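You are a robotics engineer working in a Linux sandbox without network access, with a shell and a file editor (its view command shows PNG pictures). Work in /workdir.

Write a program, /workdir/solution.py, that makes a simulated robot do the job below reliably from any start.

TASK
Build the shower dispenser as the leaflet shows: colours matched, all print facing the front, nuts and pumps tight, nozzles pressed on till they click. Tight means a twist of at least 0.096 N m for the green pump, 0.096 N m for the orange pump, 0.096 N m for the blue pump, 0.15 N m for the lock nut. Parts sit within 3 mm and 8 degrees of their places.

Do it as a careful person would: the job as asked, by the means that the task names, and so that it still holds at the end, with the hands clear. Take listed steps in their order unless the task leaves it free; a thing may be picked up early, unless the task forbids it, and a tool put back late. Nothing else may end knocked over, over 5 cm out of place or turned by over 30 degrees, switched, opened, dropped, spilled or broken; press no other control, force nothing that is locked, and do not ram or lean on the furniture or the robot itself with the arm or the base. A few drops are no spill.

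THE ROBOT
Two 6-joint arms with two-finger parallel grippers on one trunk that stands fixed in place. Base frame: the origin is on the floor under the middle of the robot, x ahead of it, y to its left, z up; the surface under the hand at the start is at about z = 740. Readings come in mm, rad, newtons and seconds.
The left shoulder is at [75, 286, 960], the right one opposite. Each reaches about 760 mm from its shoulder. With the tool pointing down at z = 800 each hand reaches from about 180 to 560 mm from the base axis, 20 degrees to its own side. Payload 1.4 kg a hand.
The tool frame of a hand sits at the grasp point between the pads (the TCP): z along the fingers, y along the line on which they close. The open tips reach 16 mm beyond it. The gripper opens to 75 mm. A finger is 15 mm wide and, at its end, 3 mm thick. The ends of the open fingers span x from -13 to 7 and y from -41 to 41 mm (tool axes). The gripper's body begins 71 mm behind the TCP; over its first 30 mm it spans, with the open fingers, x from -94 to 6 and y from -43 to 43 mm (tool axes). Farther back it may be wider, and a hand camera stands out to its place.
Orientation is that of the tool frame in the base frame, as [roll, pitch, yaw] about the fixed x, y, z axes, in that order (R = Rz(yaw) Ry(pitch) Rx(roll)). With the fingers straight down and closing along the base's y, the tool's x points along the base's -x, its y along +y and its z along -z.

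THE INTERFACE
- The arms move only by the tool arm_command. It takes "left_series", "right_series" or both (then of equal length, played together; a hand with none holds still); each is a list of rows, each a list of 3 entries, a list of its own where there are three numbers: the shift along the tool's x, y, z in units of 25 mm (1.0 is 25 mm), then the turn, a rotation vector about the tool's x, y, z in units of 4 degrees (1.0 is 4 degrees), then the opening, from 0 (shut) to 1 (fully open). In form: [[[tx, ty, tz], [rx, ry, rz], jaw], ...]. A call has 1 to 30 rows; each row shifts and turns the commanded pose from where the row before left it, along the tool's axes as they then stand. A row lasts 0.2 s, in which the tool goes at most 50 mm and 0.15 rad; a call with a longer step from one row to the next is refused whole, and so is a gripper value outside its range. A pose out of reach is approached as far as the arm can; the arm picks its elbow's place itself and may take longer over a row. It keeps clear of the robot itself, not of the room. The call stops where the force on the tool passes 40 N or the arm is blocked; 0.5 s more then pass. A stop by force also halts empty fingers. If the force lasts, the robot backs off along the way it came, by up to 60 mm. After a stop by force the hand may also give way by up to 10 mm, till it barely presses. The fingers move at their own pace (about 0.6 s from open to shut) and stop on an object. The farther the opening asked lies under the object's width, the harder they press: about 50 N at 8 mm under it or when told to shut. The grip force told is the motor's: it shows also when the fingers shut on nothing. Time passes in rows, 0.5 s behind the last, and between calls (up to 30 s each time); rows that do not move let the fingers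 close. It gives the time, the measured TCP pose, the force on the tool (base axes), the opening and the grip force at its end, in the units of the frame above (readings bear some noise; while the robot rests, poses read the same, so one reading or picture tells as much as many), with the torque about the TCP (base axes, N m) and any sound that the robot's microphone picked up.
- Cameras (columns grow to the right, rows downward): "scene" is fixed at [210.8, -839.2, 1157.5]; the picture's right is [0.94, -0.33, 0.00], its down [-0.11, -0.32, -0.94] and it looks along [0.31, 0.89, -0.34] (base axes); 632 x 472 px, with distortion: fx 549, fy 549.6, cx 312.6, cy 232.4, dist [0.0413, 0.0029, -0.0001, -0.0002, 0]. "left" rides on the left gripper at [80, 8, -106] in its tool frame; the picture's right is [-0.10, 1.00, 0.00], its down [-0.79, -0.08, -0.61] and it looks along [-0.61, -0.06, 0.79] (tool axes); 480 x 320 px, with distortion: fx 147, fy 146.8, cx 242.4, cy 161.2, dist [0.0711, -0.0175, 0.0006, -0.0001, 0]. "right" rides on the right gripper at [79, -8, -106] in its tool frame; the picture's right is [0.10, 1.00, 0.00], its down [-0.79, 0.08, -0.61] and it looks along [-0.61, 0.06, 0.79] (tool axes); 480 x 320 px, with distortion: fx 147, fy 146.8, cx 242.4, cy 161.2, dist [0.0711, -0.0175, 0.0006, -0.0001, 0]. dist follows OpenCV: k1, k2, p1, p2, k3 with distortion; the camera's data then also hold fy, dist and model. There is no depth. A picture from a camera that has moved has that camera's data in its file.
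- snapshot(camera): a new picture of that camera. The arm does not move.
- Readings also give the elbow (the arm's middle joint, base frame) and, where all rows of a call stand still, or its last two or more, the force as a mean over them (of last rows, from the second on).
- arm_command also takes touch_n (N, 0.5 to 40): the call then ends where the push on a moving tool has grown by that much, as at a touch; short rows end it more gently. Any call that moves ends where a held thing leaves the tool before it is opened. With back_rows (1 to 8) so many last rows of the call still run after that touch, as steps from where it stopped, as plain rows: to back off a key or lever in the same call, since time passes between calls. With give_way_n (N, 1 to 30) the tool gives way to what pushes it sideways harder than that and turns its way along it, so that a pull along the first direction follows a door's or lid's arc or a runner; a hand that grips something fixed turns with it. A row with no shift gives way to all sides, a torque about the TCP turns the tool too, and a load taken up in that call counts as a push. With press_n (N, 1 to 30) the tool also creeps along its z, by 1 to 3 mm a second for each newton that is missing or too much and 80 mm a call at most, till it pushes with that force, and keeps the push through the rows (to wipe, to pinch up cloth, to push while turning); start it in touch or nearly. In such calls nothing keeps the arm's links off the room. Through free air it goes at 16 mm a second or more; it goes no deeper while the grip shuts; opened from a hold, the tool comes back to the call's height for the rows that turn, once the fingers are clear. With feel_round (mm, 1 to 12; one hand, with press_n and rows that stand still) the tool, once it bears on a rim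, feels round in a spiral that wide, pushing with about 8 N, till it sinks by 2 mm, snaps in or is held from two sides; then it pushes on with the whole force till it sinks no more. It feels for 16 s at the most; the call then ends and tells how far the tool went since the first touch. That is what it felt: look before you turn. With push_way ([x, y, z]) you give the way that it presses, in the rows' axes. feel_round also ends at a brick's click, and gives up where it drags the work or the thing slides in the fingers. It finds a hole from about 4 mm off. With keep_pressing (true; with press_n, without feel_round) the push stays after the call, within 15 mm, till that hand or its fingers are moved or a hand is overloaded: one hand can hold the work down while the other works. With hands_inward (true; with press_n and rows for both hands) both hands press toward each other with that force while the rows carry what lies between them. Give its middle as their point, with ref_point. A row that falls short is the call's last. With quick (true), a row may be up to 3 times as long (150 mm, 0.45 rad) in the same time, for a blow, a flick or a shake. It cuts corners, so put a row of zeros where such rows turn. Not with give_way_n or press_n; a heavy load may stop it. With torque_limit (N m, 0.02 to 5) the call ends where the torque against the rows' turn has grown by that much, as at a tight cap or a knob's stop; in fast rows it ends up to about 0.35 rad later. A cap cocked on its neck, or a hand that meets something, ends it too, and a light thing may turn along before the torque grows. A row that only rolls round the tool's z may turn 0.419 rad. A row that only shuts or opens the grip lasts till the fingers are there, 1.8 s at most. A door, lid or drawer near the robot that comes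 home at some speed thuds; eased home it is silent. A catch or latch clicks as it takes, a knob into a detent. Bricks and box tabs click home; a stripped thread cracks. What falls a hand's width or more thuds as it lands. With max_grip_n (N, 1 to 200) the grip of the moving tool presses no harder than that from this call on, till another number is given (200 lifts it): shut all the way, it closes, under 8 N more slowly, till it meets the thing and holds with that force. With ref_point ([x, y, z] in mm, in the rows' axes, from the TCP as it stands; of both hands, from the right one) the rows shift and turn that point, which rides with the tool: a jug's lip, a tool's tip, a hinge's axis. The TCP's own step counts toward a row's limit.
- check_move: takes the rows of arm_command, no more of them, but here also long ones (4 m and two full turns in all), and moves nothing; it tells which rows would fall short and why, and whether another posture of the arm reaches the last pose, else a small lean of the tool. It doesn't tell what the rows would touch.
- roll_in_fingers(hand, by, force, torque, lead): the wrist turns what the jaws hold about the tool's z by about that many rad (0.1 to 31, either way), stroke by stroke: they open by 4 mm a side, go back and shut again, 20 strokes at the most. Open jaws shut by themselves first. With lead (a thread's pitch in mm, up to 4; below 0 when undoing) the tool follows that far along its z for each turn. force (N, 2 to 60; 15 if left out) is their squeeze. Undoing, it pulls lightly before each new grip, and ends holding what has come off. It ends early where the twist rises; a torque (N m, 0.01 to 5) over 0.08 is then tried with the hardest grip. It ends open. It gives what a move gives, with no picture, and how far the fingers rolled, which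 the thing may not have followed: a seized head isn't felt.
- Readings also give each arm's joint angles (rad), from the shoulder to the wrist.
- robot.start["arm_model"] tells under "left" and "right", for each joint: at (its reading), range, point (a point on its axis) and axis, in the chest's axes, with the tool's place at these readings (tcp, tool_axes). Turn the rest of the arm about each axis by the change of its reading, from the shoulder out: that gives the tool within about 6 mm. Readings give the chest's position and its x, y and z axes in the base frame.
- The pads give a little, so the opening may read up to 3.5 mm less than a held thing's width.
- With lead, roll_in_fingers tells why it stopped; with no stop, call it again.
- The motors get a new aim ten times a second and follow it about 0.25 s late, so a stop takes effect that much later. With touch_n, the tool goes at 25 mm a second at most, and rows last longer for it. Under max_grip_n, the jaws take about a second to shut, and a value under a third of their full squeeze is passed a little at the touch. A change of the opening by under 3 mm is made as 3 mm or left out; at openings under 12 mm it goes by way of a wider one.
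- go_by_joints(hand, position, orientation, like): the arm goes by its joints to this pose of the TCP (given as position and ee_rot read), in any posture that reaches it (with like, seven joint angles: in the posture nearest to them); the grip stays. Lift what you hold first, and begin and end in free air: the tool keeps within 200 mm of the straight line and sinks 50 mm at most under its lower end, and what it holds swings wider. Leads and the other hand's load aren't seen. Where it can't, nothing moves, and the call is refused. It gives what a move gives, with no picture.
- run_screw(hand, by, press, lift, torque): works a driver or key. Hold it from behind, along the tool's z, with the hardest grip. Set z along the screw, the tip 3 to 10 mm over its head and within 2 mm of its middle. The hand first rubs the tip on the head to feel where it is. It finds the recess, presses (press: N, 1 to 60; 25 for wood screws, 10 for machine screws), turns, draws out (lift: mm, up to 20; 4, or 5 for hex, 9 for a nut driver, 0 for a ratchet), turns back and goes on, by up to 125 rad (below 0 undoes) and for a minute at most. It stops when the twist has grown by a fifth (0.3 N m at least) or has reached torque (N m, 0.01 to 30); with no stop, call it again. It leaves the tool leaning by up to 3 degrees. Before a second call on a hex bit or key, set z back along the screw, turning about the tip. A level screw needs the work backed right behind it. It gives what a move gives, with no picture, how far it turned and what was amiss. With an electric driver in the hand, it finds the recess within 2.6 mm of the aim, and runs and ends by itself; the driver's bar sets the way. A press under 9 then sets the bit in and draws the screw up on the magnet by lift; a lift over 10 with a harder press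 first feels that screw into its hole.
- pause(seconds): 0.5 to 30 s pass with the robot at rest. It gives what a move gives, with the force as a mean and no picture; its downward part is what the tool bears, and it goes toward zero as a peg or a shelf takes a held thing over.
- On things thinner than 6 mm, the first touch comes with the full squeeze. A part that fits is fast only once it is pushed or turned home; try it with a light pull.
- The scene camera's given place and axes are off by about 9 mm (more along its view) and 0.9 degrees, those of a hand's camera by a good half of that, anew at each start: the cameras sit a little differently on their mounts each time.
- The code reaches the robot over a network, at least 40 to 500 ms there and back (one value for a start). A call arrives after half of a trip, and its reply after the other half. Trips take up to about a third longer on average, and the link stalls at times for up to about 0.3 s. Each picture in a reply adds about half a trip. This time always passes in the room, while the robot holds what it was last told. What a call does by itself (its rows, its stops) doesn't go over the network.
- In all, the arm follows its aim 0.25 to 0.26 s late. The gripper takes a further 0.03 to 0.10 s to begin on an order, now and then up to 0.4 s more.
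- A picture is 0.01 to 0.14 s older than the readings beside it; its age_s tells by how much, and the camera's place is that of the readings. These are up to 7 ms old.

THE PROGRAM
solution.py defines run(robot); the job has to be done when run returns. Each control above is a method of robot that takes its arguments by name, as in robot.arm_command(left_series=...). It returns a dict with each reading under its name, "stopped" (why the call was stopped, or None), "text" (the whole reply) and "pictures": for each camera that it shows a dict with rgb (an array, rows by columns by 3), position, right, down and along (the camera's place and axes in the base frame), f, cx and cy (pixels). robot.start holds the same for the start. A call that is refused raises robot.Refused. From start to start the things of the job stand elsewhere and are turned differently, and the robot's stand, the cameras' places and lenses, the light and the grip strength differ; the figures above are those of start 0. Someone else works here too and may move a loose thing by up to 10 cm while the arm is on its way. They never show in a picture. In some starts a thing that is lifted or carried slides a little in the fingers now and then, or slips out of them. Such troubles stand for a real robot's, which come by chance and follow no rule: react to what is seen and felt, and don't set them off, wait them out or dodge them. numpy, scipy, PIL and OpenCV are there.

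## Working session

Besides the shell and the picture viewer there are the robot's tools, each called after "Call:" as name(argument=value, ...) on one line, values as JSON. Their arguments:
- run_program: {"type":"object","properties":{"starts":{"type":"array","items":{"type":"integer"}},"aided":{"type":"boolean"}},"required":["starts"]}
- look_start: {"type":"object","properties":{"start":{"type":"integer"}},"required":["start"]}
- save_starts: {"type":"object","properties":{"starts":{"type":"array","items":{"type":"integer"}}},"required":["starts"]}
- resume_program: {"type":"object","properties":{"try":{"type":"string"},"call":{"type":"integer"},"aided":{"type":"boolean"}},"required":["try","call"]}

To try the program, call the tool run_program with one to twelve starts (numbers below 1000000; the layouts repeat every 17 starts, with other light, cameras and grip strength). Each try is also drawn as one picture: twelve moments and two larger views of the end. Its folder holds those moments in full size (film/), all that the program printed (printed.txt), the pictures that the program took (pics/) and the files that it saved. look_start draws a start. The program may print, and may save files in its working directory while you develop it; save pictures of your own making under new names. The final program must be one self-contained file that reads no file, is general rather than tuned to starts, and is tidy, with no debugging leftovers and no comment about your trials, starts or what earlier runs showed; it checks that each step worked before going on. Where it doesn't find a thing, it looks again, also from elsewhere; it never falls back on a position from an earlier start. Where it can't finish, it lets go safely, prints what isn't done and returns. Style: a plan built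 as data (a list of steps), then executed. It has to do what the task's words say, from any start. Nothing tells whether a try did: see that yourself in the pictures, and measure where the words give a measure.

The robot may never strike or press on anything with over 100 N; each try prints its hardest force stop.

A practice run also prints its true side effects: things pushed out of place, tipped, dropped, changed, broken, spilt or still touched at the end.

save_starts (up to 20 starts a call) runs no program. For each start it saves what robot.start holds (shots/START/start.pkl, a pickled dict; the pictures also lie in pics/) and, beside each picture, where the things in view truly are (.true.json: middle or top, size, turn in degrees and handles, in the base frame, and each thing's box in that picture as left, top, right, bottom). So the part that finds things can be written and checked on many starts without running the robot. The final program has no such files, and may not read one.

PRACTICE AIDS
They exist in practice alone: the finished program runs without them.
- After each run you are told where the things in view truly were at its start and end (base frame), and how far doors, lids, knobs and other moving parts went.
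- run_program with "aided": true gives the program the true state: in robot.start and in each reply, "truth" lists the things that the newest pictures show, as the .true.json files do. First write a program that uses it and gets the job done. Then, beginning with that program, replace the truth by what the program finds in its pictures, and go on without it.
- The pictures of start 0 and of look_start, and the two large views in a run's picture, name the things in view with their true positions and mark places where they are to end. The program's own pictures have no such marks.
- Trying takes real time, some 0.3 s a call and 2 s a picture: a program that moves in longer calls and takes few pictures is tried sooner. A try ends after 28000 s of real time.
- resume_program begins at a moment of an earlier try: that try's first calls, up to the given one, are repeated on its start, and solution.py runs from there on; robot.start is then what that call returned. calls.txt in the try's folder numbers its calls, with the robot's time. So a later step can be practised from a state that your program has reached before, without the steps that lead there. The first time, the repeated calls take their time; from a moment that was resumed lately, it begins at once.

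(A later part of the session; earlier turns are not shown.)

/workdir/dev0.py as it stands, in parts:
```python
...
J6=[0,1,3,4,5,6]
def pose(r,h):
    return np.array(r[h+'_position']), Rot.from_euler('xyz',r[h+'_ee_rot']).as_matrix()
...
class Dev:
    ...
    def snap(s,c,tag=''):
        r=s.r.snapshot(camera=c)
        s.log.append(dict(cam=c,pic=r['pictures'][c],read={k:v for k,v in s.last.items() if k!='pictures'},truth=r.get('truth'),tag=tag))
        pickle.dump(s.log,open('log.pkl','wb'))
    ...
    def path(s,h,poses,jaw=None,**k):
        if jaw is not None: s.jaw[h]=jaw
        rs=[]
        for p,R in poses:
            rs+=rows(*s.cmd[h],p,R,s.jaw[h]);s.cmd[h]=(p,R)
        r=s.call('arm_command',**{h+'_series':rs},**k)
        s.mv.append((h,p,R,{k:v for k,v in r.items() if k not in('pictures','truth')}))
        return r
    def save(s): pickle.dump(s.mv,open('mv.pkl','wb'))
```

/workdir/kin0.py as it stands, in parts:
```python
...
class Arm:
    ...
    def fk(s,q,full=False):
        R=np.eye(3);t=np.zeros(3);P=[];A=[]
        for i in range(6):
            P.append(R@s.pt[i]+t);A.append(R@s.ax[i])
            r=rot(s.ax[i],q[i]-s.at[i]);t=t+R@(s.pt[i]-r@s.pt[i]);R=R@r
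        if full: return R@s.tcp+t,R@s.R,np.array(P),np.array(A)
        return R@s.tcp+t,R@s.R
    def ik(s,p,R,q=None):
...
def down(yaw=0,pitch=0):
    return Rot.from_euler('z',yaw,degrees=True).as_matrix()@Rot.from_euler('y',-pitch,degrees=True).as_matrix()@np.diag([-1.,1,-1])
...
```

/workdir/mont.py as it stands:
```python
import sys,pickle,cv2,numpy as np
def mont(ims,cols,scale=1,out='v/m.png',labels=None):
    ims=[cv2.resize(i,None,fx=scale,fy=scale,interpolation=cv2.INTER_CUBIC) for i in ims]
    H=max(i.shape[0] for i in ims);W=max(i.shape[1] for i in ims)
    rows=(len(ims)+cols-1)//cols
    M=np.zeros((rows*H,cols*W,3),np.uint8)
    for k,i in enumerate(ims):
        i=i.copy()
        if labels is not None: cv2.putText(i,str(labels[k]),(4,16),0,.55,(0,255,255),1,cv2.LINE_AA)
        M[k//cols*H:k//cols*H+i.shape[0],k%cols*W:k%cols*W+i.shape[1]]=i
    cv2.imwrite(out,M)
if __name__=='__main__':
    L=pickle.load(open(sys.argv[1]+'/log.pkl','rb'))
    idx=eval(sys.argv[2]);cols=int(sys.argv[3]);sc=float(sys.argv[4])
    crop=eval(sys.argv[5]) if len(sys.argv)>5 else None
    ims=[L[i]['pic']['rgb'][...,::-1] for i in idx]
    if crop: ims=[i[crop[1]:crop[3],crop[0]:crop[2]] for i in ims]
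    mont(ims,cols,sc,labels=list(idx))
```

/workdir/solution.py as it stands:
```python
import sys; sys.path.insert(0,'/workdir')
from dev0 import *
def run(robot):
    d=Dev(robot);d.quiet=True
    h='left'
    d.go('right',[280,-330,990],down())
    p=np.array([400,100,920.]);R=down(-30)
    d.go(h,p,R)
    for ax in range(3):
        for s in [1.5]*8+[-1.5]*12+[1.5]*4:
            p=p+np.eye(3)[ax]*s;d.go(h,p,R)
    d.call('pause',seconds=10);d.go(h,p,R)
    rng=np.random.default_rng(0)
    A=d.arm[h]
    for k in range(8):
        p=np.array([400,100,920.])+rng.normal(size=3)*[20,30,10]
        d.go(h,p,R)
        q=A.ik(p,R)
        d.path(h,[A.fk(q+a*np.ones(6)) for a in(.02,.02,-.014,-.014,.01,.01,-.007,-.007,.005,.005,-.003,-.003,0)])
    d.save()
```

```bash
cd /workdir; python3 -c "import matplotlib; print(matplotlib.__version__)"; ls -la --time-style=full-iso runs/005_start*/{solution.py,mv.pkl}; cat > an1.py <<'E'
from dev0 import *
import sys
S=pickle.load(open('/workdir/shots/0/start.pkl','rb'));A=Arm(S,'left')
for run in sys.argv[1:]:
    M=pickle.load(open(run+'/mv.pkl','rb'))[1:]
    for i,(h,p,R,r) in enumerate(M):
        if i<73 and i%3: continue
        q=A.ik(p,R);qm=A.ik(*pose(r,h))
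        print(i,p.round(1),(pose(r,h)[0]-p).round(1),((qm-q)*1000).round(0),r['left_wrist_force'])
E
python3 an1.py runs/005_start1;python3 an1.py runs/005_start16 | tail -17
```

```text
-rw-r--r-- 1 agent agent 169936 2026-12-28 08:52:46.880565318 +0000 runs/005_start1/mv.pkl
-rw-r--r-- 1 agent agent    678 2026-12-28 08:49:04.315563207 +0000 runs/005_start1/solution.py
-rw-r--r-- 1 agent agent 169910 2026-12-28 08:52:53.765323237 +0000 runs/005_start16/mv.pkl
-rw-r--r-- 1 agent agent    678 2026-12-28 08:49:04.052306069 +0000 runs/005_start16/solution.py
0 [400. 100. 920.] [-0.4  0.7  2.1] [ -2. -14.  13.  -8.  -1.   5.] [-5.9, 3.1, -0.7]
3 [404.5 100.  920. ] [-1.1 -0.6  1.7] [  2. -14.  15. -10.  -2.   5.] [-3.7, 1.6, 0.3]
6 [409. 100. 920.] [-1.3 -0.9  2.5] [  2. -14.  12.  -7.  -2.   4.] [-4.4, 1.6, -1.6]
9 [410.5 100.  920. ] [ 0.3 -1.5  2.9] [ 2. -8.  0. -3. -1.  4.] [0.7, -0.7, 0.5]
12 [406. 100. 920.] [-0.5  0.7 -3.3] [-1. 11. -3.  4. -2. -1.] [2.7, -1.3, 1.3]
15 [401.5 100.  920. ] [ 0.   1.3 -4.9] [-3. 16. -4.  4. -2. -5.] [3.1, -1.3, 0.5]
18 [397. 100. 920.] [ 0.8  1.7 -4.1] [ -5.  18. -11.   9.  -2.  -7.] [3.1, -2.1, 1.1]
21 [395.5 100.  920. ] [-1.1  2.6 -3.9] [-4.  8.  5.  3. -2. -6.] [0.0, 0.3, -0.4]
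24 [400. 100. 920.] [0.2 0.4 2.3] [-1. -8.  4. -2. -2. -3.] [-2.6, 1.5, -1.2]
27 [400.  104.5 920. ] [ 0.5 -2.2  1.4] [ 3.  1. -9.  2. -2.  5.] [1.8, -0.8, 1.8]
30 [400. 109. 920.] [-0.8 -1.1 -2.3] [ 3. 12. -9.  8.  1.  3.] [0.4, 0.1, 0.0]
33 [400.  110.5 920. ] [-0.6  0.2 -3.9] [-0. 14. -4.  5. -1. -0.] [-0.5, 0.5, -0.1]
36 [400. 106. 920.] [ 0.5  1.9 -1.7] [-5.  4.  2. -0. -2. -7.] [-0.9, 1.1, -0.5]
39 [400.  101.5 920. ] [-0.2  2.3  0. ] [-5. -9. 14. -7. -2. -9.] [-1.9, 1.7, -1.1]
42 [400.  97. 920.] [0.2 1.6 2.6] [ -4. -14.  11.  -6.  -2.  -6.] [-3.4, 1.6, -0.9]
45 [400.   95.5 920. ] [0.3 0.2 2.3] [ -1. -10.   6.  -5.  -1.  -3.] [-0.5, 0.5, 0.9]
48 [400. 100. 920.] [-0.8 -0.8 -0.3] [ 2.  1. -0.  1. -2.  4.] [1.2, -1.3, 0.9]
51 [400.  100.  924.5] [-1.8  0.  -3.3] [ 1.  1. 13. -7. -2.  3.] [-1.7, 0.0, -0.4]
54 [400. 100. 929.] [-1.2 -0.5 -3.2] [ 2.  2. 10. -7. -2.  3.] [-1.4, 0.7, -1.7]
57 [400.  100.  930.5] [-1.2 -0.3 -2.1] [ 1.  1.  7. -3. -2.  2.] [-0.5, 0.4, -1.2]
60 [400. 100. 926.] [-0.9 -0.6  0. ] [ 2.  2. -3.  5. -2.  3.] [2.0, -1.6, 0.3]
63 [400.  100.  921.5] [-0.2 -0.9  0.9] [ 1.  4. -9.  8. -2.  3.] [1.2, -2.7, 1.1]
66 [400. 100. 917.] [-0.5 -0.6  0.8] [ 1.  2. -5.  6. -2.  5.] [1.5, -1.1, -0.3]
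69 [400.  100.  915.5] [-1.1 -0.3 -1. ] [ 1.  2.  1.  2. -2.  4.] [-0.2, -0.4, -0.5]
72 [400. 100. 920.] [-1.9  0.5 -3.3] [ 0.  2. 12. -5. -2.  4.] [-1.3, 1.0, -0.5]
73 [400. 100. 920.] [-1.2  0.2 -2.8] [-0.  1. 11. -7. -2.  4.] [-1.5, 0.8, -0.9]
74 [402.5  96.  926.4] [0.3 0.7 3.8] [ -2. -17.  11.  -8.  -1.  -0.] [-3.0, 3.1, -0.2]
75 [402.5  96.  926.4] [-0.1 -0.7 -2.2] [ 1.  4.  3. -5. -2.  1.] [4.2, -2.8, 0.7]
76 [402.1  83.9 923.6] [0.  1.9 4.2] [ -4. -22.  18. -10.  -1.  -4.] [-3.8, 3.1, -0.4]
77 [402.1  83.9 923.6] [-0.7 -0.2 -0.7] [ 2. -3.  7. -5.  0. -0.] [2.4, -0.9, 0.1]
78 [426.1 128.4 913. ] [ 0.2 -0.4 -0.3] [ 1.  2. -2.  0.  2.  5.] [1.4, -0.6, 0.2]
79 [426.1 128.4 913. ] [-0.8  0.4 -2.9] [-0.  7.  1.  1. -1. -3.] [-1.6, 0.3, -1.1]
80 [374.7  81.3 920.4] [ 0.   2.  -2.8] [-4.  7.  2.  1. -2. -7.] [4.6, -2.9, 0.8]
81 [374.7  81.3 920.4] [-1.2  1.1 -2.4] [-1.  1.  9. -3. -1. -4.] [0.8, -1.0, -0.2]
82 [353.5  93.4 907.5] [ 0.7  1.3 -4.4] [-3. 12.  0. -3. -0. -8.] [3.4, -1.6, 0.0]
83 [353.5  93.4 907.5] [-0.2 -0.  -1.7] [-1.  4.  1. -1. -2.  1.] [1.0, -0.6, -0.1]
84 [385.4  83.7 916.8] [-0.6 -0.5  3.5] [  0. -20.  16. -12.  -3.   3.] [-4.8, 1.5, -1.3]
85 [385.4  83.7 916.8] [-0.3 -0.2 -3.1] [ 2.  7.  2. -3.  3.  0.] [4.0, -1.5, 0.7]
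86 [408.2 131.3 918.7] [-0.6 -0.6 -4.7] [ 3. 13. -0. -1.  4.  6.] [1.1, -0.5, 0.2]
87 [408.2 131.3 918.7] [ 0.4  0.5 -2.2] [-1.  6. -1. -1.  1. -1.] [5.4, -2.6, 1.0]
88 [427.3  80.  923.5] [0.7 1.  4.1] [ -2. -13.   6.  -4.   1.  -7.] [-6.9, 4.4, -2.5]
89 [427.3  80.1 923.5] [ 0.3 -0.2 -2.1] [-0.  0.  8. -8. -2. -2.] [2.9, -2.3, 1.1]
73 [400. 100. 920.] [-0.8  0.2 -1.9] [ 2. -0.  8. -5.  4.  2.] [-2.0, 1.2, -0.4]
74 [402.5  96.  926.4] [-0.   1.1  3.2] [ -0. -14.  10.  -5.   4.  -2.] [-4.4, 1.9, -1.0]
75 [402.5  96.  926.4] [ 0.8 -0.4 -1.5] [ 0.  7. -5.  0.  1.  0.] [1.9, -0.5, 0.5]
76 [402.1  83.9 923.6] [0.2 2.6 3.5] [ -5. -19.  17.  -9.   1.  -5.] [-4.0, 2.3, -1.2]
77 [402.1  83.9 923.6] [ 0.3  0.2 -2.9] [ 0.  3.  7. -8.  4.  3.] [2.9, -1.6, 0.2]
78 [426.1 128.4 913. ] [-0.7 -0.1 -4. ] [ 2.  3. 11. -9.  4.  7.] [1.7, -1.7, 0.8]
79 [426.1 128.4 913. ] [ 0.5  0.4 -0.8] [-1.  1.  1. -2.  2.  1.] [-1.6, 0.5, -0.5]
80 [374.7  81.3 920.4] [ 0.   1.8 -3.4] [-4.  7.  4. -1. -1. -6.] [4.6, -2.1, 1.2]
81 [374.7  81.3 920.4] [ 0.2  0.2 -0.8] [-1.  0.  2. -3. -0. -3.] [1.1, -1.1, 0.4]
82 [353.5  93.4 907.5] [ 0.6  0.6 -2.9] [-2.  8.  1. -4.  0. -6.] [3.1, -1.0, 0.7]
83 [353.5  93.4 907.5] [-0.1 -0.2 -0.5] [ 0.  5. -5.  5. -1.  2.] [0.2, -0.7, -0.2]
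84 [385.4  83.7 916.8] [-1.  -1.2  4.3] [ 3. -9. -3.  5. -1.  5.] [-5.0, 2.9, -1.1]
85 [385.4  83.7 916.8] [-0.4  0.8 -2.3] [-1.  5.  2. -0.  1. -2.] [1.6, -1.7, 0.3]
86 [408.2 131.3 918.7] [ 0.2 -1.  -3.8] [ 2. 15. -7.  2.  2.  5.] [2.0, -0.9, 0.0]
87 [408.2 131.3 918.7] [1.  0.2 0.6] [-1.  3. -8.  4.  0. -3.] [-0.6, -0.6, -0.4]
88 [427.3  80.  923.5] [0.8 1.  3.3] [ -2. -10.   4.  -3.   0.  -6.] [-3.8, 2.9, -1.3]
89 [427.3  80.1 923.5] [-0.3 -0.2 -4. ] [ 1.  8.  3. -3.  1. -2.] [3.0, -1.6, 1.3]Traceback (most recent call last):
  File "<string>", line 1, in <module>
    import matplotlib; print(matplotlib.__version__)
    ^^^^^^^^^^^^^^^^^
ModuleNotFoundError: No module named 'matplotlib'
```

```bash
mkdir -p /workdir/src; cd /workdir; cat > src/a_base.py <<'E'
import itertools

import cv2
import numpy as np
from scipy.spatial import ConvexHull
from scipy.spatial.transform import Rotation

cv2.setNumThreads(1)

TABLE = 740.0
DEG = np.pi / 180
X, Y, Z = np.eye(3)
HANDS = ("left", "right")
COLOURS = ("green", "orange", "blue")


# ---------------------------------------------------------------- poses

def turn(vector):
    return cv2.Rodrigues(np.asarray(vector, float))[0]


def turn_of(matrix):
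    return Rotation.from_matrix(matrix[:3, :3]).as_rotvec()


def frame(position=(0, 0, 0), rotation=None, yaw=0.0):
    pose = np.eye(4)
    pose[:3, :3] = turn(Z * yaw) if rotation is None else rotation
    pose[:3, 3] = position
    return pose


def inverse(pose):
    return frame(-pose[:3, :3].T @ pose[:3, 3], pose[:3, :3].T)


def apply(pose, points):
    return np.asarray(points, float) @ pose[:3, :3].T + pose[:3, 3]


def nudged(pose, step):
    """The pose shifted by step[:3] and turned about its own origin by step[3:], in outer axes."""
    return frame(pose[:3, 3] + step[:3], turn(step[3:]) @ pose[:3, :3])


def shifted(pose, shift):
    return frame(pose[:3, 3] + shift, pose[:3, :3])


def step_between(start, end):
    return np.r_[end[:3, 3] - start[:3, 3], turn_of(end[:3, :3] @ start[:3, :3].T)]


def yaw_of(pose):
    return np.arctan2(pose[1, 0], pose[0, 0])


def wrap(angle):
    return (angle + np.pi) % (2 * np.pi) - np.pi


def norm(vector, axis=-1):
    return np.linalg.norm(vector, axis=axis)


def unit(vector):
    return vector / (norm(vector)[..., None] + 1e-12)
E
cat > src/b_shape.py <<'E'
# ---------------------------------------------------------------- shapes

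class Solid:
    """The convex hull of some points, in one paint."""

    def __init__(self, points, paint, drawn=True):
        hull = ConvexHull(points)
        self.paint, self.drawn = paint, drawn
        self.corners = hull.points[hull.vertices]
        self.planes = np.unique(hull.equations.round(5), axis=0)
        self.centre = (hull.min_bound + hull.max_bound) / 2
        self.radius = norm(self.corners - self.centre).max()
        normals = hull.equations[:, :3]
        self.edges = np.array([
            [*hull.points[np.delete(hull.simplices[face], k)], normals[face], normals[other]]
            for face, others in enumerate(hull.neighbors) for k, other in enumerate(others)
            if face < other and normals[face] @ normals[other] < 0.9999])


def outline(width, depth, rounding=0.0, steps=4):
    """Corners of a rectangle with rounded corners, counter-clockwise."""
    points = []
    for quarter, (sx, sy) in enumerate(((1, 1), (-1, 1), (-1, -1), (1, -1))):
        for angle in (quarter + (np.arange(steps) + 0.5) / steps) * np.pi / 2:
            points.append([sx * (width / 2 - rounding) + 1.01 * rounding * np.cos(angle),
                           sy * (depth / 2 - rounding) + 1.01 * rounding * np.sin(angle)])
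    return np.array(points)


def block(paint, x, y, z, width, depth, rounding=0.0, bevel=(0, 0), drawn=True):
    """An upright prism from z[0] to z[1]; bevel rounds its foot and its top."""
    points = []
    for height, sign, size in zip(z, (1, -1), bevel):
        for inset, rise in ((1, 0), (0.3, 0.3), (0, 1)) if size else ((0, 0),):
            ring = outline(width - 2 * inset * size, depth - 2 * inset * size, max(rounding - inset * size, 0))
            points += [[x + a, y + b, height + sign * rise * size] for a, b in ring]
    return Solid(np.array(points), paint, drawn)


def rod(paint, x, y, z, diameter, bevel=(0, 0), drawn=True):
    return block(paint, x, y, z, diameter, diameter, diameter / 2, bevel, drawn)


def ring(x, y, z, diameter):
    angles = np.linspace(0, 2 * np.pi, 17)
    return np.c_[x + diameter / 2 * np.cos(angles), y + diameter / 2 * np.sin(angles), np.full(17, z)]


class Shape:
    """Convex solids, and rims: closed lines round a hole in an upward face, with their paint."""

    def __init__(self, solids, rims=()):
        self.solids, self.rims = solids, rims
        self.corners = np.vstack([solid.corners for solid in solids])
        self.centres = np.array([solid.centre for solid in solids])
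        self.radii = np.array([solid.radius for solid in solids])
        self.edges = np.vstack([solid.edges for solid in solids if solid.drawn] or [np.zeros((0, 4, 3))])

    def cast(self, origin, rays):
        """Distance along each unit ray to this shape, and the number of the solid that it meets."""
        depth, which = np.full(len(rays), np.inf), np.full(len(rays), -1)
        to_centre = self.centres - origin
        reach = np.sqrt(np.maximum((to_centre ** 2).sum(1) - self.radii ** 2, 0))
        near = rays @ to_centre.T >= np.where(reach > 0, reach, -np.inf)
        for k in np.flatnonzero(near.any(0)):
            rows, planes = np.flatnonzero(near[:, k]), self.solids[k].planes
            slope = rays[rows] @ planes[:, :3].T
            slope[slope == 0] = 1e-12
            cross = -(planes[:, :3] @ origin + planes[:, 3]) / slope
            enter = np.where(slope < 0, cross, -np.inf).max(1)
            leave = np.where(slope > 0, cross, np.inf).min(1)
            hit = (enter < leave) & (enter > 0) & (enter < depth[rows])
            depth[rows[hit]], which[rows[hit]] = enter[hit], k
        return depth, which

    def lines(self, eye):
        """The edges that may show from the eye: contours and creases."""
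        start, end, first, second = self.edges.transpose(1, 0, 2)
        faces = [((eye - start) * normal).sum(1) > 0 for normal in (first, second)]
        crease = ((first * second).sum(1) < 0.5) & faces[0] & faces[1]
        keep = (faces[0] != faces[1]) | crease
        return start[keep], end[keep]
E
cat > src/c_cam.py <<'E'
# ---------------------------------------------------------------- pictures

class Picture:
    """One camera picture with its lens; pose is the camera's frame (right, down, along)."""

    def __init__(self, data):
        self.raw = np.asarray(data["rgb"])
        self.size = np.array(self.raw.shape[1::-1])
        self.focal = np.array([data["f"], data.get("fy", data["f"])])
        self.centre = np.array([data["cx"], data["cy"]])
        self.dist = np.asarray(data.get("dist", np.zeros(5)), float)
        axes = Rotation.from_matrix(np.c_[data["right"], data["down"], data["along"]]).as_matrix()
        self.read_pose = self.pose = frame(data["position"], axes)
        self.rgb = self.raw.astype(np.float32)

    def distort(self, flat):
        k1, k2, p1, p2, k3 = self.dist
        x, y = flat[..., 0], flat[..., 1]
        r2 = x * x + y * y
        held = np.minimum(r2, 4.0)
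        radial = 1 + held * (k1 + held * (k2 + held * k3))
        return np.stack([x * radial + 2 * p1 * x * y + p2 * (r2 + 2 * x * x),
                         y * radial + p1 * (r2 + 2 * y * y) + 2 * p2 * x * y], -1)

    def project(self, local):
        """Pixels of points given in the camera's frame."""
        return self.distort(local[..., :2] / np.maximum(local[..., 2:], 1.0)) * self.focal + self.centre

    def pixels(self, points):
        return self.project(apply(inverse(self.pose), points))

    def rays(self, pixels):
        """Unit rays through pixels, in the camera's frame."""
        seen = (np.asarray(pixels, float) - self.centre) / self.focal
        flat = seen
        for _ in range(8):
            flat = flat + seen - self.distort(flat)
        return unit(np.concatenate([flat, np.ones_like(flat[..., :1])], -1))

    def at_height(self, pixels, z):
        rays = self.rays(pixels) @ self.pose[:3, :3].T
        return self.pose[:3, 3] + rays * ((z - self.pose[2, 3]) / np.minimum(rays[..., 2:], -0.05))

    def shows(self, pixels, margin=3):
        return ((pixels >= margin) & (pixels <= self.size - 1 - margin)).all(-1)


def sample(image, pixels):
    pixels = np.asarray(pixels, np.float32)
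    flat = pixels.reshape(-1, pixels.shape[-2], 2)
    values = cv2.remap(image, flat, None, cv2.INTER_LINEAR, borderMode=cv2.BORDER_REPLICATE)
    return values.reshape(pixels.shape[:-1] + image.shape[2:])
E
cat > lib.py <<'E'
import os,glob
for _f in sorted(glob.glob('/workdir/src/*.py')):
    exec(compile(open(_f).read(),_f,'exec'))
import pickle,json
np.set_printoptions(precision=2,suppress=True,linewidth=200)
from mont import mont
E
cat > t1.py <<'E'
from lib import *
L=pickle.load(open('runs/004_start0/log.pkl','rb'))
St=frame([494,-27,740],yaw=118*DEG)
def pnp(P,obj,px):
    r=P.rays(px);u=r[:,:2]/r[:,2:]
    from scipy.optimize import least_squares
    f=lambda s:(P.project(apply(inverse(nudged(P.read_pose,s)),apply(St,obj)))-px).ravel()
    s=least_squares(f,np.zeros(6));print(s.x[:3],s.x[3:]/DEG,s.fun);P.pose=nudged(P.read_pose,s.x)
def rect(P,T,xs,ys,f,sc=6):
    a,b=np.meshgrid(np.arange(xs[0],xs[1],1/sc),np.arange(ys[1],ys[0],-1/sc))
    im=cv2.remap(P.raw,P.pixels(apply(T,f(a,b))).astype(np.float32),None,cv2.INTER_CUBIC)[...,::-1].copy()
    for x in range(-200,200,10):
        u=int((x-xs[0])*sc);cv2.line(im,(u,0),(u,8),(0,0,255));cv2.putText(im,str(x),(u-8,20),0,.35,(0,0,255))
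        v=int((ys[1]-x)*sc);cv2.line(im,(0,v),(8,v),(0,0,255));cv2.putText(im,str(x),(10,v+4),0,.35,(0,0,255))
    return im
if __name__=='__main__':
    P=Picture(L[8]['pic'])
    pnp(P,np.array([[-120,44,4],[120,44,4],[120,-44,4],[-120,-44,4]]),np.array([[273,143],[697,176],[636,293],[326,277]])/2-.25)
    ims=[rect(P,St,(-125,125),(-50,50),lambda a,b:np.stack([a,b,a*0+z],-1),5) for z in (4,24)]
    ims.append(rect(P,St,(-125,125),(0,140),lambda a,b:np.stack([a,a*0+8,b],-1),5))
    cv2.imwrite('v/a.png',np.vstack(ims[:2]))
E
python3 t1.py
```

```text
[ 7.32  2.27 16.66] [-0.89  1.35 -1.78] [ 0.29  0.01  0.69 -0.61 -1.4   0.49 -0.01  0.34]
```

View /workdir/v/a.png

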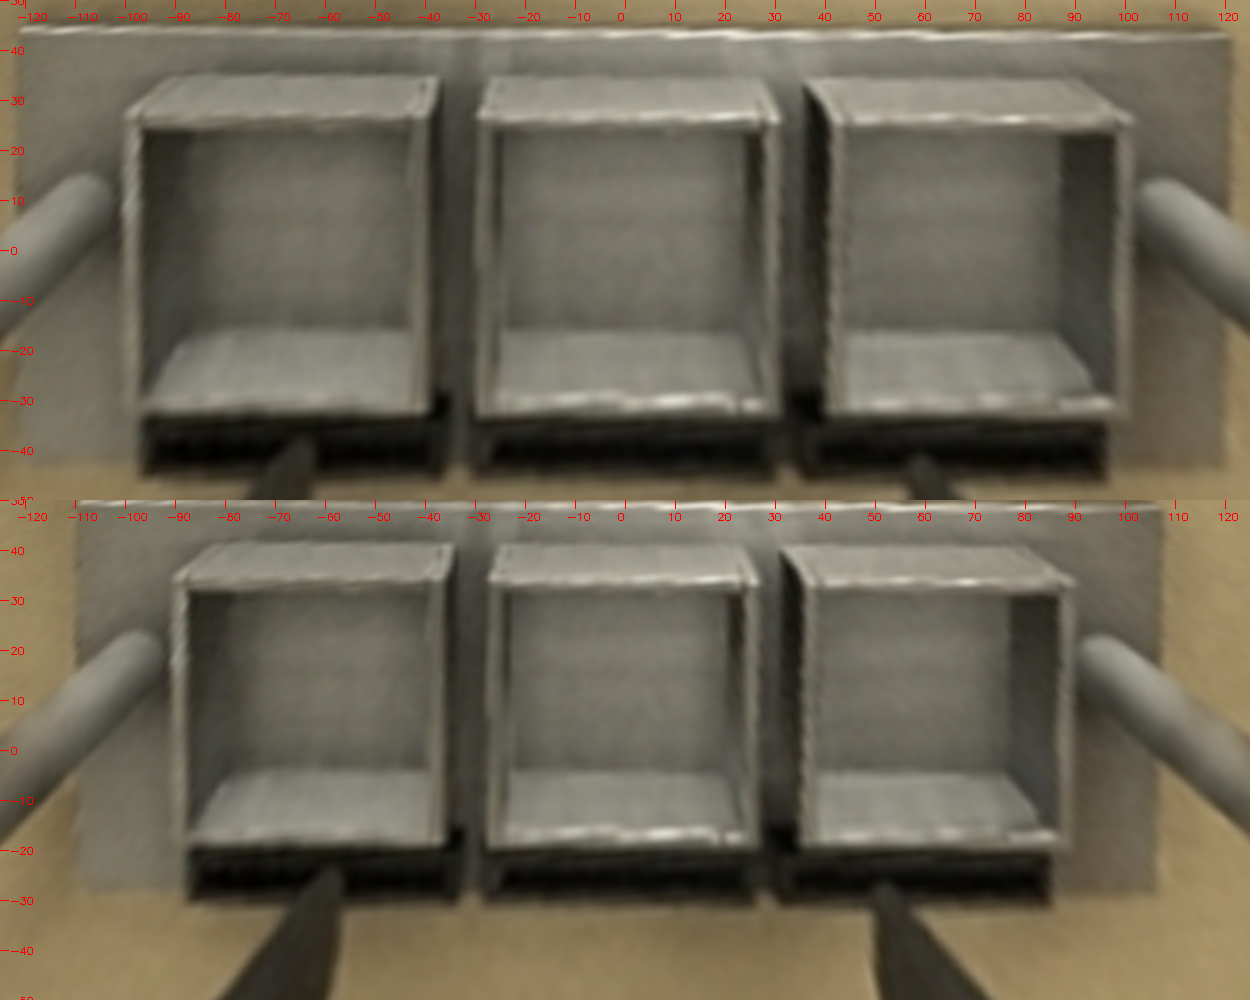

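```bash
cd /workdir; cat > t2.py <<'E'
from t1 import *
ims=[]
def tool(r,h): return frame(r[h+'_position'],Rotation.from_euler('xyz',r[h+'_ee_rot']).as_matrix())
for i in (0,13):
    S=pickle.load(open(f'shots/{i}/start.pkl','rb'))
    P=Picture(S['pictures']['scene']);T=tool(S,'right')
    ims.append(rect(P,T,(-130,125),(-30,200),lambda a,b:np.stack([a,a*0-40,-b],-1),3))
ims=[cv2.convertScaleAbs(i,alpha=1.6) for i in ims]
cv2.imwrite('v/a.png',np.hstack(ims))
E
python3 t2.py
```

```text
(no output)
```

View /workdir/v/a.png

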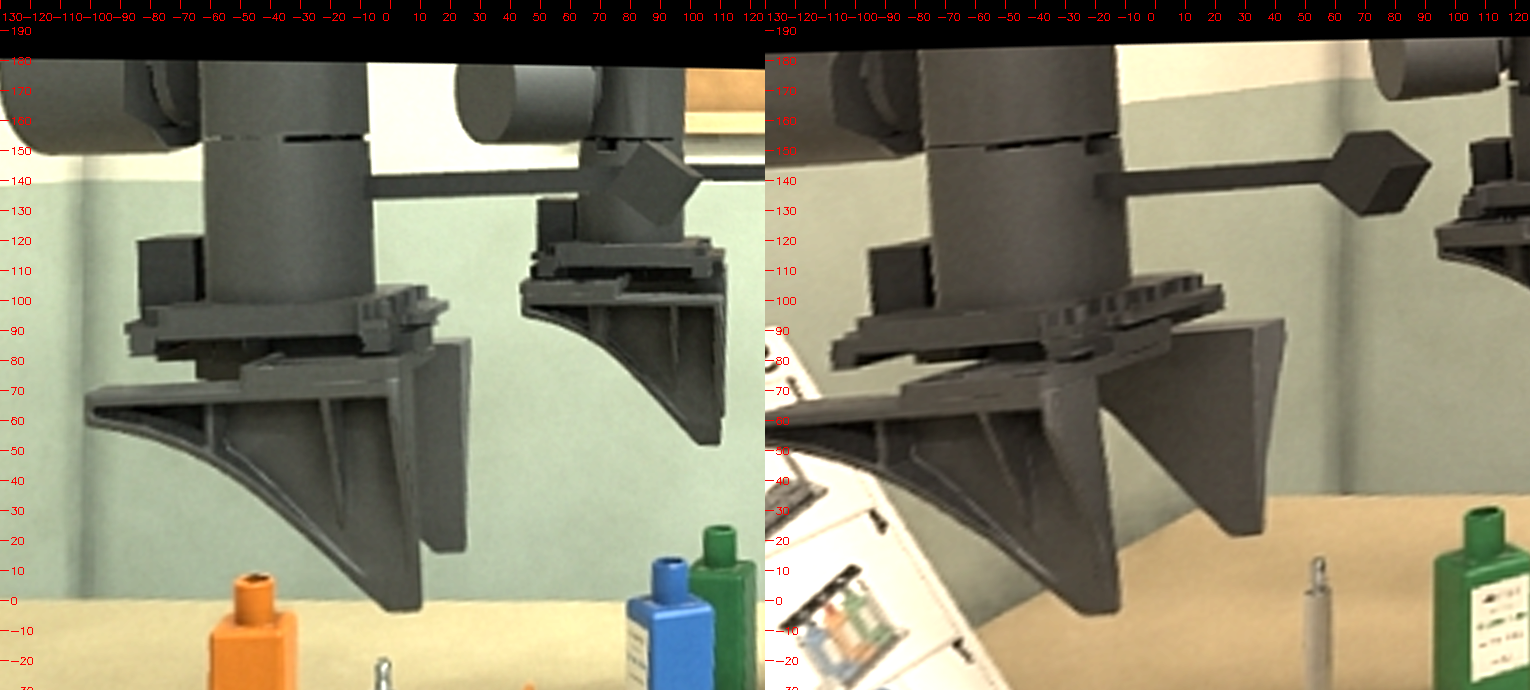

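```bash
cd /workdir; cat >> dev0.py <<'E'
    def jgo(s,h,p,R,jaw=None,**k):
        A=s.arm[h];q0=A.ik(*s.cmd[h],np.array(s.last[h+'_joint angles'])[J6]);q1=A.ik(np.array(p,float),R)
        for n in range(1,31):
            ps=[A.fk(q0+(q1-q0)*t/n) for t in range(n+1)]
            if all(np.linalg.norm(a[0]-b[0])<45 and Rot.from_matrix(a[1].T@b[1]).magnitude()<.119 for a,b in zip(ps,ps[1:])): break
        else:
            s.jgo(h,*A.fk((q0+q1)/2),jaw);return s.jgo(h,p,R,jaw,**k)
        r=s.path(h,[(np.array(a[0])+[0,0,max(0,min(s.cmd[h][0][2],p[2])-a[0][2])],a[1]) for a in ps[1:]],jaw,**k)
        e=pose(r,h)[0]-p
        if np.abs(e).max()>8 or r['stopped']: print('ERR',h,p,e,r['stopped'])
        return r
E
cat > solution.py <<'E'
import sys; sys.path.insert(0,'/workdir')
from dev0 import *
def run(robot):
    d=Dev(robot);d.quiet=True
    T={t['name']:t for t in robot.start['truth']}
    B=np.array(T['lock bar']['centre']);S=np.array(T['dispenser stand']['centre'])
    for h,s in(('left',1),('right',-1)):
        d.jgo(h,[280,s*330,990],down())
    for h,s in(('left',1),('right',-1)):
        b=np.array([60,300*s])
        def look(p,roll,t0=0,jaw=1):
            az=np.degrees(np.arctan2(p[1]-b[1],p[0]-b[0]))
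            try: R=d.reach(h,p,az+roll,range(t0,50,5))
            except ValueError: return
            d.jgo(h,p,R,jaw); d.snap(h)
        c=(B+S)/2
        look([300,s*250,1000],-s*-10)
        for jaw in(1,.5,.15,0): look([B[0]+60,B[1]+s*150,960],0,0,jaw)
        look([c[0],c[1],930],0)
        look([c[0],c[1],930],50)
        look([c[0],c[1],930],100)
        look([S[0],S[1],920],100)
        look([S[0],S[1],920],45)
        look([S[0],S[1],920],0,20)
        look([S[0],S[1],920],0,35)
        look([S[0],S[1],920],-45)
        look([S[0],S[1],920],-100)
        look([c[0],c[1],930],-100)
        look([c[0]+40,c[1]+s*200,930],-50)
        look([c[0]+120,c[1]+s*270,930],0)
        look([c[0],c[1]+s*270,930],0,0)
        look([c[0],c[1]+s*270,930],s*-80,0)
        d.jgo(h,[280,s*330,990],down())
    d.snap('scene');d.save()
E
```

```text
(no output)
```

Call:
run_program(starts=[1,16,3,13,31,26], aided=true)

```text
start 1: the program ran to its end; ended at 94 s after 81 calls; force stops 0; side effects: none; picture: runs/006_start1/film.png
truly, at the start (base frame, mm): dispenser stand middle [417.0, -165.0, 806.0], turned -76.0 degrees; green flask middle [554.0, -209.0, 805.0], turned 7.0 degrees; green nameplate middle [350.0, 55.0, 758.0], turned -90.0 degrees; orange flask middle [240.0, 94.0, 805.0], turned 19.0 degrees; orange nameplate middle [350.0, 205.0, 758.0], turned -90.0 degrees; blue flask middle [527.0, 4.0, 805.0], turned -170.0 degrees; blue nameplate middle [350.0, 130.0, 758.0], turned -90.0 degrees; lock bar middle [275.0, -150.0, 753.0], turned -90.0 degrees; green pump middle [505.0, -475.0, 817.0], turned -90.0 degrees; green nozzle middle [304.0, -366.0, 749.0], turned -94.0 degrees; orange pump middle [505.0, -365.0, 817.0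], turned -90.0 degrees; orange nozzle middle [387.0, -435.0, 749.0], turned -98.0 degrees; blue pump middle [505.0, -420.0, 817.0], turned -90.0 degrees; blue nozzle middle [384.0, -343.0, 749.0], turned -86.0 degrees; lock nut middle [283.0, -305.0, 748.0], turned -117.0 degrees; lock nut middle [230.0, -377.0, 748.0], turned -113.0 degrees
truly, at the end (base frame, mm): dispenser stand middle [417.0, -165.0, 806.0], turned -76.0 degrees; green flask middle [554.0, -209.0, 805.0], turned 7.0 degrees; green nameplate middle [350.0, 55.0, 758.0], turned -90.0 degrees; orange flask middle [240.0, 94.0, 805.0], turned 19.0 degrees; orange nameplate middle [350.0, 205.0, 758.0], turned -90.0 degrees; blue flask middle [527.0, 4.0, 805.0], turned -170.0 degrees; blue nameplate middle [350.0, 130.0, 758.0], turned -90.0 degrees; lock bar middle [275.0, -150.0, 753.0], turned -90.0 degrees; green pump middle [505.0, -475.0, 817.0], turned -90.0 degrees; green nozzle middle [304.0, -366.0, 749.0], turned -94.0 degrees; orange pump middle [505.0, -365.0, 817.0], turned -90.0 degrees; orange nozzle middle [387.0, -435.0, 749.0], turned -98.0 degrees; blue pump middle [505.0, -420.0, 817.0], turned -90.0 degrees; blue nozzle middle [384.0, -343.0, 749.0], turned -86.0 degrees; lock nut middle [283.0, -305.0, 748.0], turned -117.0 degrees; lock nut middle [230.0, -377.0, 748.0], turned -113.0 degrees
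ERR left [np.float64(346.0), np.float64(-157.5), 930] [-1.3  0.9 -8.3] None
ERR left [np.float64(417.0), np.float64(-165.0), 920] [ -0.7   2.8 -10.3] None
ERR left [np.float64(417.0), np.float64(-165.0), 920] [ -0.6   2.9 -10.1] None

start 16: the program ran to its end; ended at 98 s after 81 calls; force stops 0; side effects: none; picture: runs/006_start16/film.png
truly, at the start (base frame, mm): dispenser stand middle [371.0, -42.0, 806.0], turned -93.0 degrees; green flask middle [240.0, 227.0, 805.0], turned -165.0 degrees; green nameplate middle [350.0, 155.0, 758.0], turned -90.0 degrees; orange flask middle [549.0, 60.0, 805.0], turned 164.0 degrees; orange nameplate middle [350.0, 305.0, 758.0], turned -90.0 degrees; blue flask middle [452.0, 330.0, 805.0], turned -28.0 degrees; blue nameplate middle [350.0, 230.0, 758.0], turned -90.0 degrees; lock bar middle [275.0, -50.0, 753.0], turned -90.0 degrees; green pump middle [505.0, -375.0, 817.0], turned -90.0 degrees; green nozzle middle [438.0, -222.0, 749.0], turned -97.0 degrees; orange pump middle [505.0, -265.0, 817.0], turned -90.0 degrees; orange nozzle middle [314.0, -314.0, 749.0], turned -55.0 degrees; blue pump middle [505.0, -320.0, 817.0], turned -90.0 degrees; blue nozzle middle [522.0, -179.0, 749.0], turned 88.0 degrees; lock nut middle [236.0, -226.0, 748.0], turned -110.0 degrees; lock nut middle [319.0, -231.0, 748.0], turned -125.0 degrees
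truly, at the end (base frame, mm): dispenser stand middle [371.0, -42.0, 806.0], turned -93.0 degrees; green flask middle [240.0, 227.0, 805.0], turned -165.0 degrees; green nameplate middle [350.0, 155.0, 758.0], turned -90.0 degrees; orange flask middle [549.0, 60.0, 805.0], turned 164.0 degrees; orange nameplate middle [350.0, 305.0, 758.0], turned -90.0 degrees; blue flask middle [452.0, 330.0, 805.0], turned -28.0 degrees; blue nameplate middle [350.0, 230.0, 758.0], turned -90.0 degrees; lock bar middle [275.0, -50.0, 753.0], turned -90.0 degrees; green pump middle [505.0, -375.0, 817.0], turned -90.0 degrees; green nozzle middle [438.0, -222.0, 749.0], turned -97.0 degrees; orange pump middle [505.0, -265.0, 817.0], turned -90.0 degrees; orange nozzle middle [314.0, -314.0, 749.0], turned -55.0 degrees; blue pump middle [505.0, -320.0, 817.0], turned -90.0 degrees; blue nozzle middle [522.0, -179.0, 749.0], turned 88.0 degrees; lock nut middle [236.0, -226.0, 748.0], turned -110.0 degrees; lock nut middle [319.0, -231.0, 748.0], turned -125.0 degrees

start 3: the program ran to its end; ended at 89 s after 81 calls; force stops 0; side effects: none; picture: runs/006_start3/film.png
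truly, at the start (base frame, mm): dispenser stand middle [512.0, -106.0, 806.0], turned 97.0 degrees; green flask middle [528.0, 136.0, 805.0], turned 19.0 degrees; green nameplate middle [400.0, 105.0, 758.0], turned -90.0 degrees; orange flask middle [331.0, 280.0, 805.0], turned 97.0 degrees; orange nameplate middle [400.0, 255.0, 758.0], turned -90.0 degrees; blue flask middle [291.0, 171.0, 805.0], turned -113.0 degrees; blue nameplate middle [400.0, 180.0, 758.0], turned -90.0 degrees; lock bar middle [325.0, -100.0, 753.0], turned -90.0 degrees; green pump middle [555.0, -425.0, 817.0], turned -90.0 degrees; green nozzle middle [347.0, -353.0, 749.0], turned -112.0 degrees; orange pump middle [555.0, -315.0, 817.0], turned -90.0 degrees; orange nozzle middle [350.0, -452.0, 749.0], turned 31.0 degrees; blue pump middle [555.0, -370.0, 817.0], turned -90.0 degrees; blue nozzle middle [483.0, -331.0, 749.0], turned -85.0 degrees; lock nut middle [413.0, -217.0, 748.0], turned 179.0 degrees; lock nut middle [275.0, -351.0, 748.0], turned -118.0 degrees
truly, at the end (base frame, mm): dispenser stand middle [512.0, -106.0, 806.0], turned 97.0 degrees; green flask middle [528.0, 136.0, 805.0], turned 19.0 degrees; green nameplate middle [400.0, 105.0, 758.0], turned -90.0 degrees; orange flask middle [331.0, 280.0, 805.0], turned 97.0 degrees; orange nameplate middle [400.0, 255.0, 758.0], turned -90.0 degrees; blue flask middle [291.0, 171.0, 805.0], turned -113.0 degrees; blue nameplate middle [400.0, 180.0, 758.0], turned -90.0 degrees; lock bar middle [325.0, -100.0, 753.0], turned -90.0 degrees; green pump middle [555.0, -425.0, 817.0], turned -90.0 degrees; green nozzle middle [347.0, -353.0, 749.0], turned -112.0 degrees; orange pump middle [555.0, -315.0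, 817.0], turned -90.0 degrees; orange nozzle middle [350.0, -452.0, 749.0], turned 31.0 degrees; blue pump middle [555.0, -370.0, 817.0], turned -90.0 degrees; blue nozzle middle [483.0, -331.0, 749.0], turned -85.0 degrees; lock nut middle [413.0, -217.0, 748.0], turned 179.0 degrees; lock nut middle [275.0, -351.0, 748.0], turned -118.0 degrees
ERR left [np.float64(512.0), np.float64(-106.0), 920] [ 0.6  3.3 -9.3] None
ERR left [np.float64(512.0), np.float64(-106.0), 920] [-1.1  2.6 -9.9] None
ERR left [np.float64(512.0), np.float64(-106.0), 920] [ -1.1   2.5 -10. ] None

start 13: the program ran to its end; ended at 89 s after 81 calls; force stops 0; side effects: none; picture: runs/006_start13/film.png
truly, at the start (base frame, mm): dispenser stand middle [469.0, -44.0, 806.0], turned 90.0 degrees; green flask middle [404.0, 150.0, 805.0], turned -48.0 degrees; green nameplate middle [300.0, 105.0, 758.0], turned -90.0 degrees; orange flask middle [232.0, 195.0, 805.0], turned 136.0 degrees; orange nameplate middle [300.0, 255.0, 758.0], turned -90.0 degrees; blue flask middle [335.0, -192.0, 805.0], turned -111.0 degrees; blue nameplate middle [300.0, 180.0, 758.0], turned -90.0 degrees; lock bar middle [225.0, -100.0, 753.0], turned -90.0 degrees; green pump middle [455.0, -425.0, 817.0], turned -90.0 degrees; green nozzle middle [345.0, -365.0, 749.0], turned -62.0 degrees; orange pump middle [455.0, -315.0, 817.0], turned -90.0 degrees; orange nozzle middle [256.0, -459.0, 749.0], turned -94.0 degrees; blue pump middle [455.0, -370.0, 817.0], turned -90.0 degrees; blue nozzle middle [394.0, -259.0, 749.0], turned -57.0 degrees; lock nut middle [292.0, -312.0, 748.0], turned 132.0 degrees; lock nut middle [229.0, -271.0, 748.0], turned -122.0 degrees
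truly, at the end (base frame, mm): dispenser stand middle [469.0, -44.0, 806.0], turned 90.0 degrees; green flask middle [404.0, 150.0, 805.0], turned -48.0 degrees; green nameplate middle [300.0, 105.0, 758.0], turned -90.0 degrees; orange flask middle [232.0, 195.0, 805.0], turned 136.0 degrees; orange nameplate middle [300.0, 255.0, 758.0], turned -90.0 degrees; blue flask middle [335.0, -192.0, 805.0], turned -111.0 degrees; blue nameplate middle [300.0, 180.0, 758.0], turned -90.0 degrees; lock bar middle [225.0, -100.0, 753.0], turned -90.0 degrees; green pump middle [455.0, -425.0, 817.0], turned -90.0 degrees; green nozzle middle [345.0, -365.0, 749.0], turned -62.0 degrees; orange pump middle [455.0, -315.0, 817.0], turned -90.0 degrees; orange nozzle middle [256.0, -459.0, 749.0], turned -94.0 degrees; blue pump middle [455.0, -370.0, 817.0], turned -90.0 degrees; blue nozzle middle [394.0, -259.0, 749.0], turned -57.0 degrees; lock nut middle [292.0, -312.0, 748.0], turned 132.0 degrees; lock nut middle [229.0, -271.0, 748.0], turned -122.0 degrees
ERR left [np.float64(469.0), np.float64(-44.0), 920] [-0.4  0.8 -8.6] None
ERR right [np.float64(469.0), np.float64(-44.0), 920] [12.3 11.4  4.8] None
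ERR right [np.float64(469.0), np.float64(-44.0), 920] [19.3 12.4  5.6] None

start 31: the program ran to its end; ended at 88 s after 81 calls; force stops 0; side effects: none; picture: runs/006_start31/film.png
truly, at the start (base frame, mm): dispenser stand middle [489.0, 62.0, 806.0], turned 171.0 degrees; green flask middle [491.0, 192.0, 805.0], turned -152.0 degrees; green nameplate middle [350.0, 255.0, 758.0], turned -90.0 degrees; orange flask middle [519.0, 277.0, 805.0], turned 13.0 degrees; orange nameplate middle [350.0, 405.0, 758.0], turned -90.0 degrees; blue flask middle [235.0, 422.0, 805.0], turned 31.0 degrees; blue nameplate middle [350.0, 330.0, 758.0], turned -90.0 degrees; lock bar middle [275.0, 50.0, 753.0], turned -90.0 degrees; green pump middle [505.0, -275.0, 817.0], turned -90.0 degrees; green nozzle middle [334.0, -195.0, 749.0], turned -177.0 degrees; orange pump middle [505.0, -165.0, 817.0], turned -90.0 degrees; orange nozzle middle [383.0, -262.0, 749.0], turned -71.0 degrees; blue pump middle [505.0, -220.0, 817.0], turned -90.0 degrees; blue nozzle middle [350.0, -124.0, 749.0], turned -76.0 degrees; lock nut middle [445.0, -40.0, 748.0], turned -39.0 degrees; lock nut middle [246.0, -104.0, 748.0], turned -97.0 degrees
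truly, at the end (base frame, mm): dispenser stand middle [489.0, 62.0, 806.0], turned 171.0 degrees; green flask middle [491.0, 192.0, 805.0], turned -152.0 degrees; green nameplate middle [350.0, 255.0, 758.0], turned -90.0 degrees; orange flask middle [519.0, 277.0, 805.0], turned 13.0 degrees; orange nameplate middle [350.0, 405.0, 758.0], turned -90.0 degrees; blue flask middle [235.0, 422.0, 805.0], turned 31.0 degrees; blue nameplate middle [350.0, 330.0, 758.0], turned -90.0 degrees; lock bar middle [275.0, 50.0, 753.0], turned -90.0 degrees; green pump middle [505.0, -275.0, 817.0], turned -90.0 degrees; green nozzle middle [334.0, -195.0, 749.0], turned -177.0 degrees; orange pump middle [505.0, -165.0, 817.0], turned -90.0 degrees; orange nozzle middle [383.0, -262.0, 749.0], turned -71.0 degrees; blue pump middle [505.0, -220.0, 817.0], turned -90.0 degrees; blue nozzle middle [350.0, -124.0, 749.0], turned -76.0 degrees; lock nut middle [445.0, -40.0, 748.0], turned -39.0 degrees; lock nut middle [246.0, -104.0, 748.0], turned -97.0 degrees

start 26: the program ran to its end; ended at 95 s after 81 calls; force stops 0; side effects: none; picture: runs/006_start26/film.png
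truly, at the start (base frame, mm): dispenser stand middle [453.0, 64.0, 806.0], turned 14.0 degrees; green flask middle [448.0, 256.0, 805.0], turned -45.0 degrees; green nameplate middle [350.0, 255.0, 758.0], turned -90.0 degrees; orange flask middle [358.0, 512.0, 805.0], turned 177.0 degrees; orange nameplate middle [350.0, 405.0, 758.0], turned -90.0 degrees; blue flask middle [505.0, 461.0, 805.0], turned 103.0 degrees; blue nameplate middle [350.0, 330.0, 758.0], turned -90.0 degrees; lock bar middle [275.0, 50.0, 753.0], turned -90.0 degrees; green pump middle [505.0, -275.0, 817.0], turned -90.0 degrees; green nozzle middle [338.0, -246.0, 749.0], turned -103.0 degrees; orange pump middle [505.0, -165.0, 817.0], turned -90.0 degrees; orange nozzle middle [404.0, -293.0, 749.0], turned -126.0 degrees; blue pump middle [505.0, -220.0, 817.0], turned -90.0 degrees; blue nozzle middle [526.0, -49.0, 749.0], turned -12.0 degrees; lock nut middle [374.0, -91.0, 748.0], turned -105.0 degrees; lock nut middle [360.0, -155.0, 748.0], turned -123.0 degrees
truly, at the end (base frame, mm): dispenser stand middle [453.0, 64.0, 806.0], turned 14.0 degrees; green flask middle [448.0, 256.0, 805.0], turned -45.0 degrees; green nameplate middle [350.0, 255.0, 758.0], turned -90.0 degrees; orange flask middle [358.0, 512.0, 805.0], turned 177.0 degrees; orange nameplate middle [350.0, 405.0, 758.0], turned -90.0 degrees; blue flask middle [505.0, 461.0, 805.0], turned 103.0 degrees; blue nameplate middle [350.0, 330.0, 758.0], turned -90.0 degrees; lock bar middle [275.0, 50.0, 753.0], turned -90.0 degrees; green pump middle [505.0, -275.0, 817.0], turned -90.0 degrees; green nozzle middle [338.0, -246.0, 749.0], turned -103.0 degrees; orange pump middle [505.0, -165.0, 817.0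], turned -90.0 degrees; orange nozzle middle [404.0, -293.0, 749.0], turned -126.0 degrees; blue pump middle [505.0, -220.0, 817.0], turned -90.0 degrees; blue nozzle middle [526.0, -49.0, 749.0], turned -12.0 degrees; lock nut middle [374.0, -91.0, 748.0], turned -105.0 degrees; lock nut middle [360.0, -155.0, 748.0], turned -123.0 degrees
```

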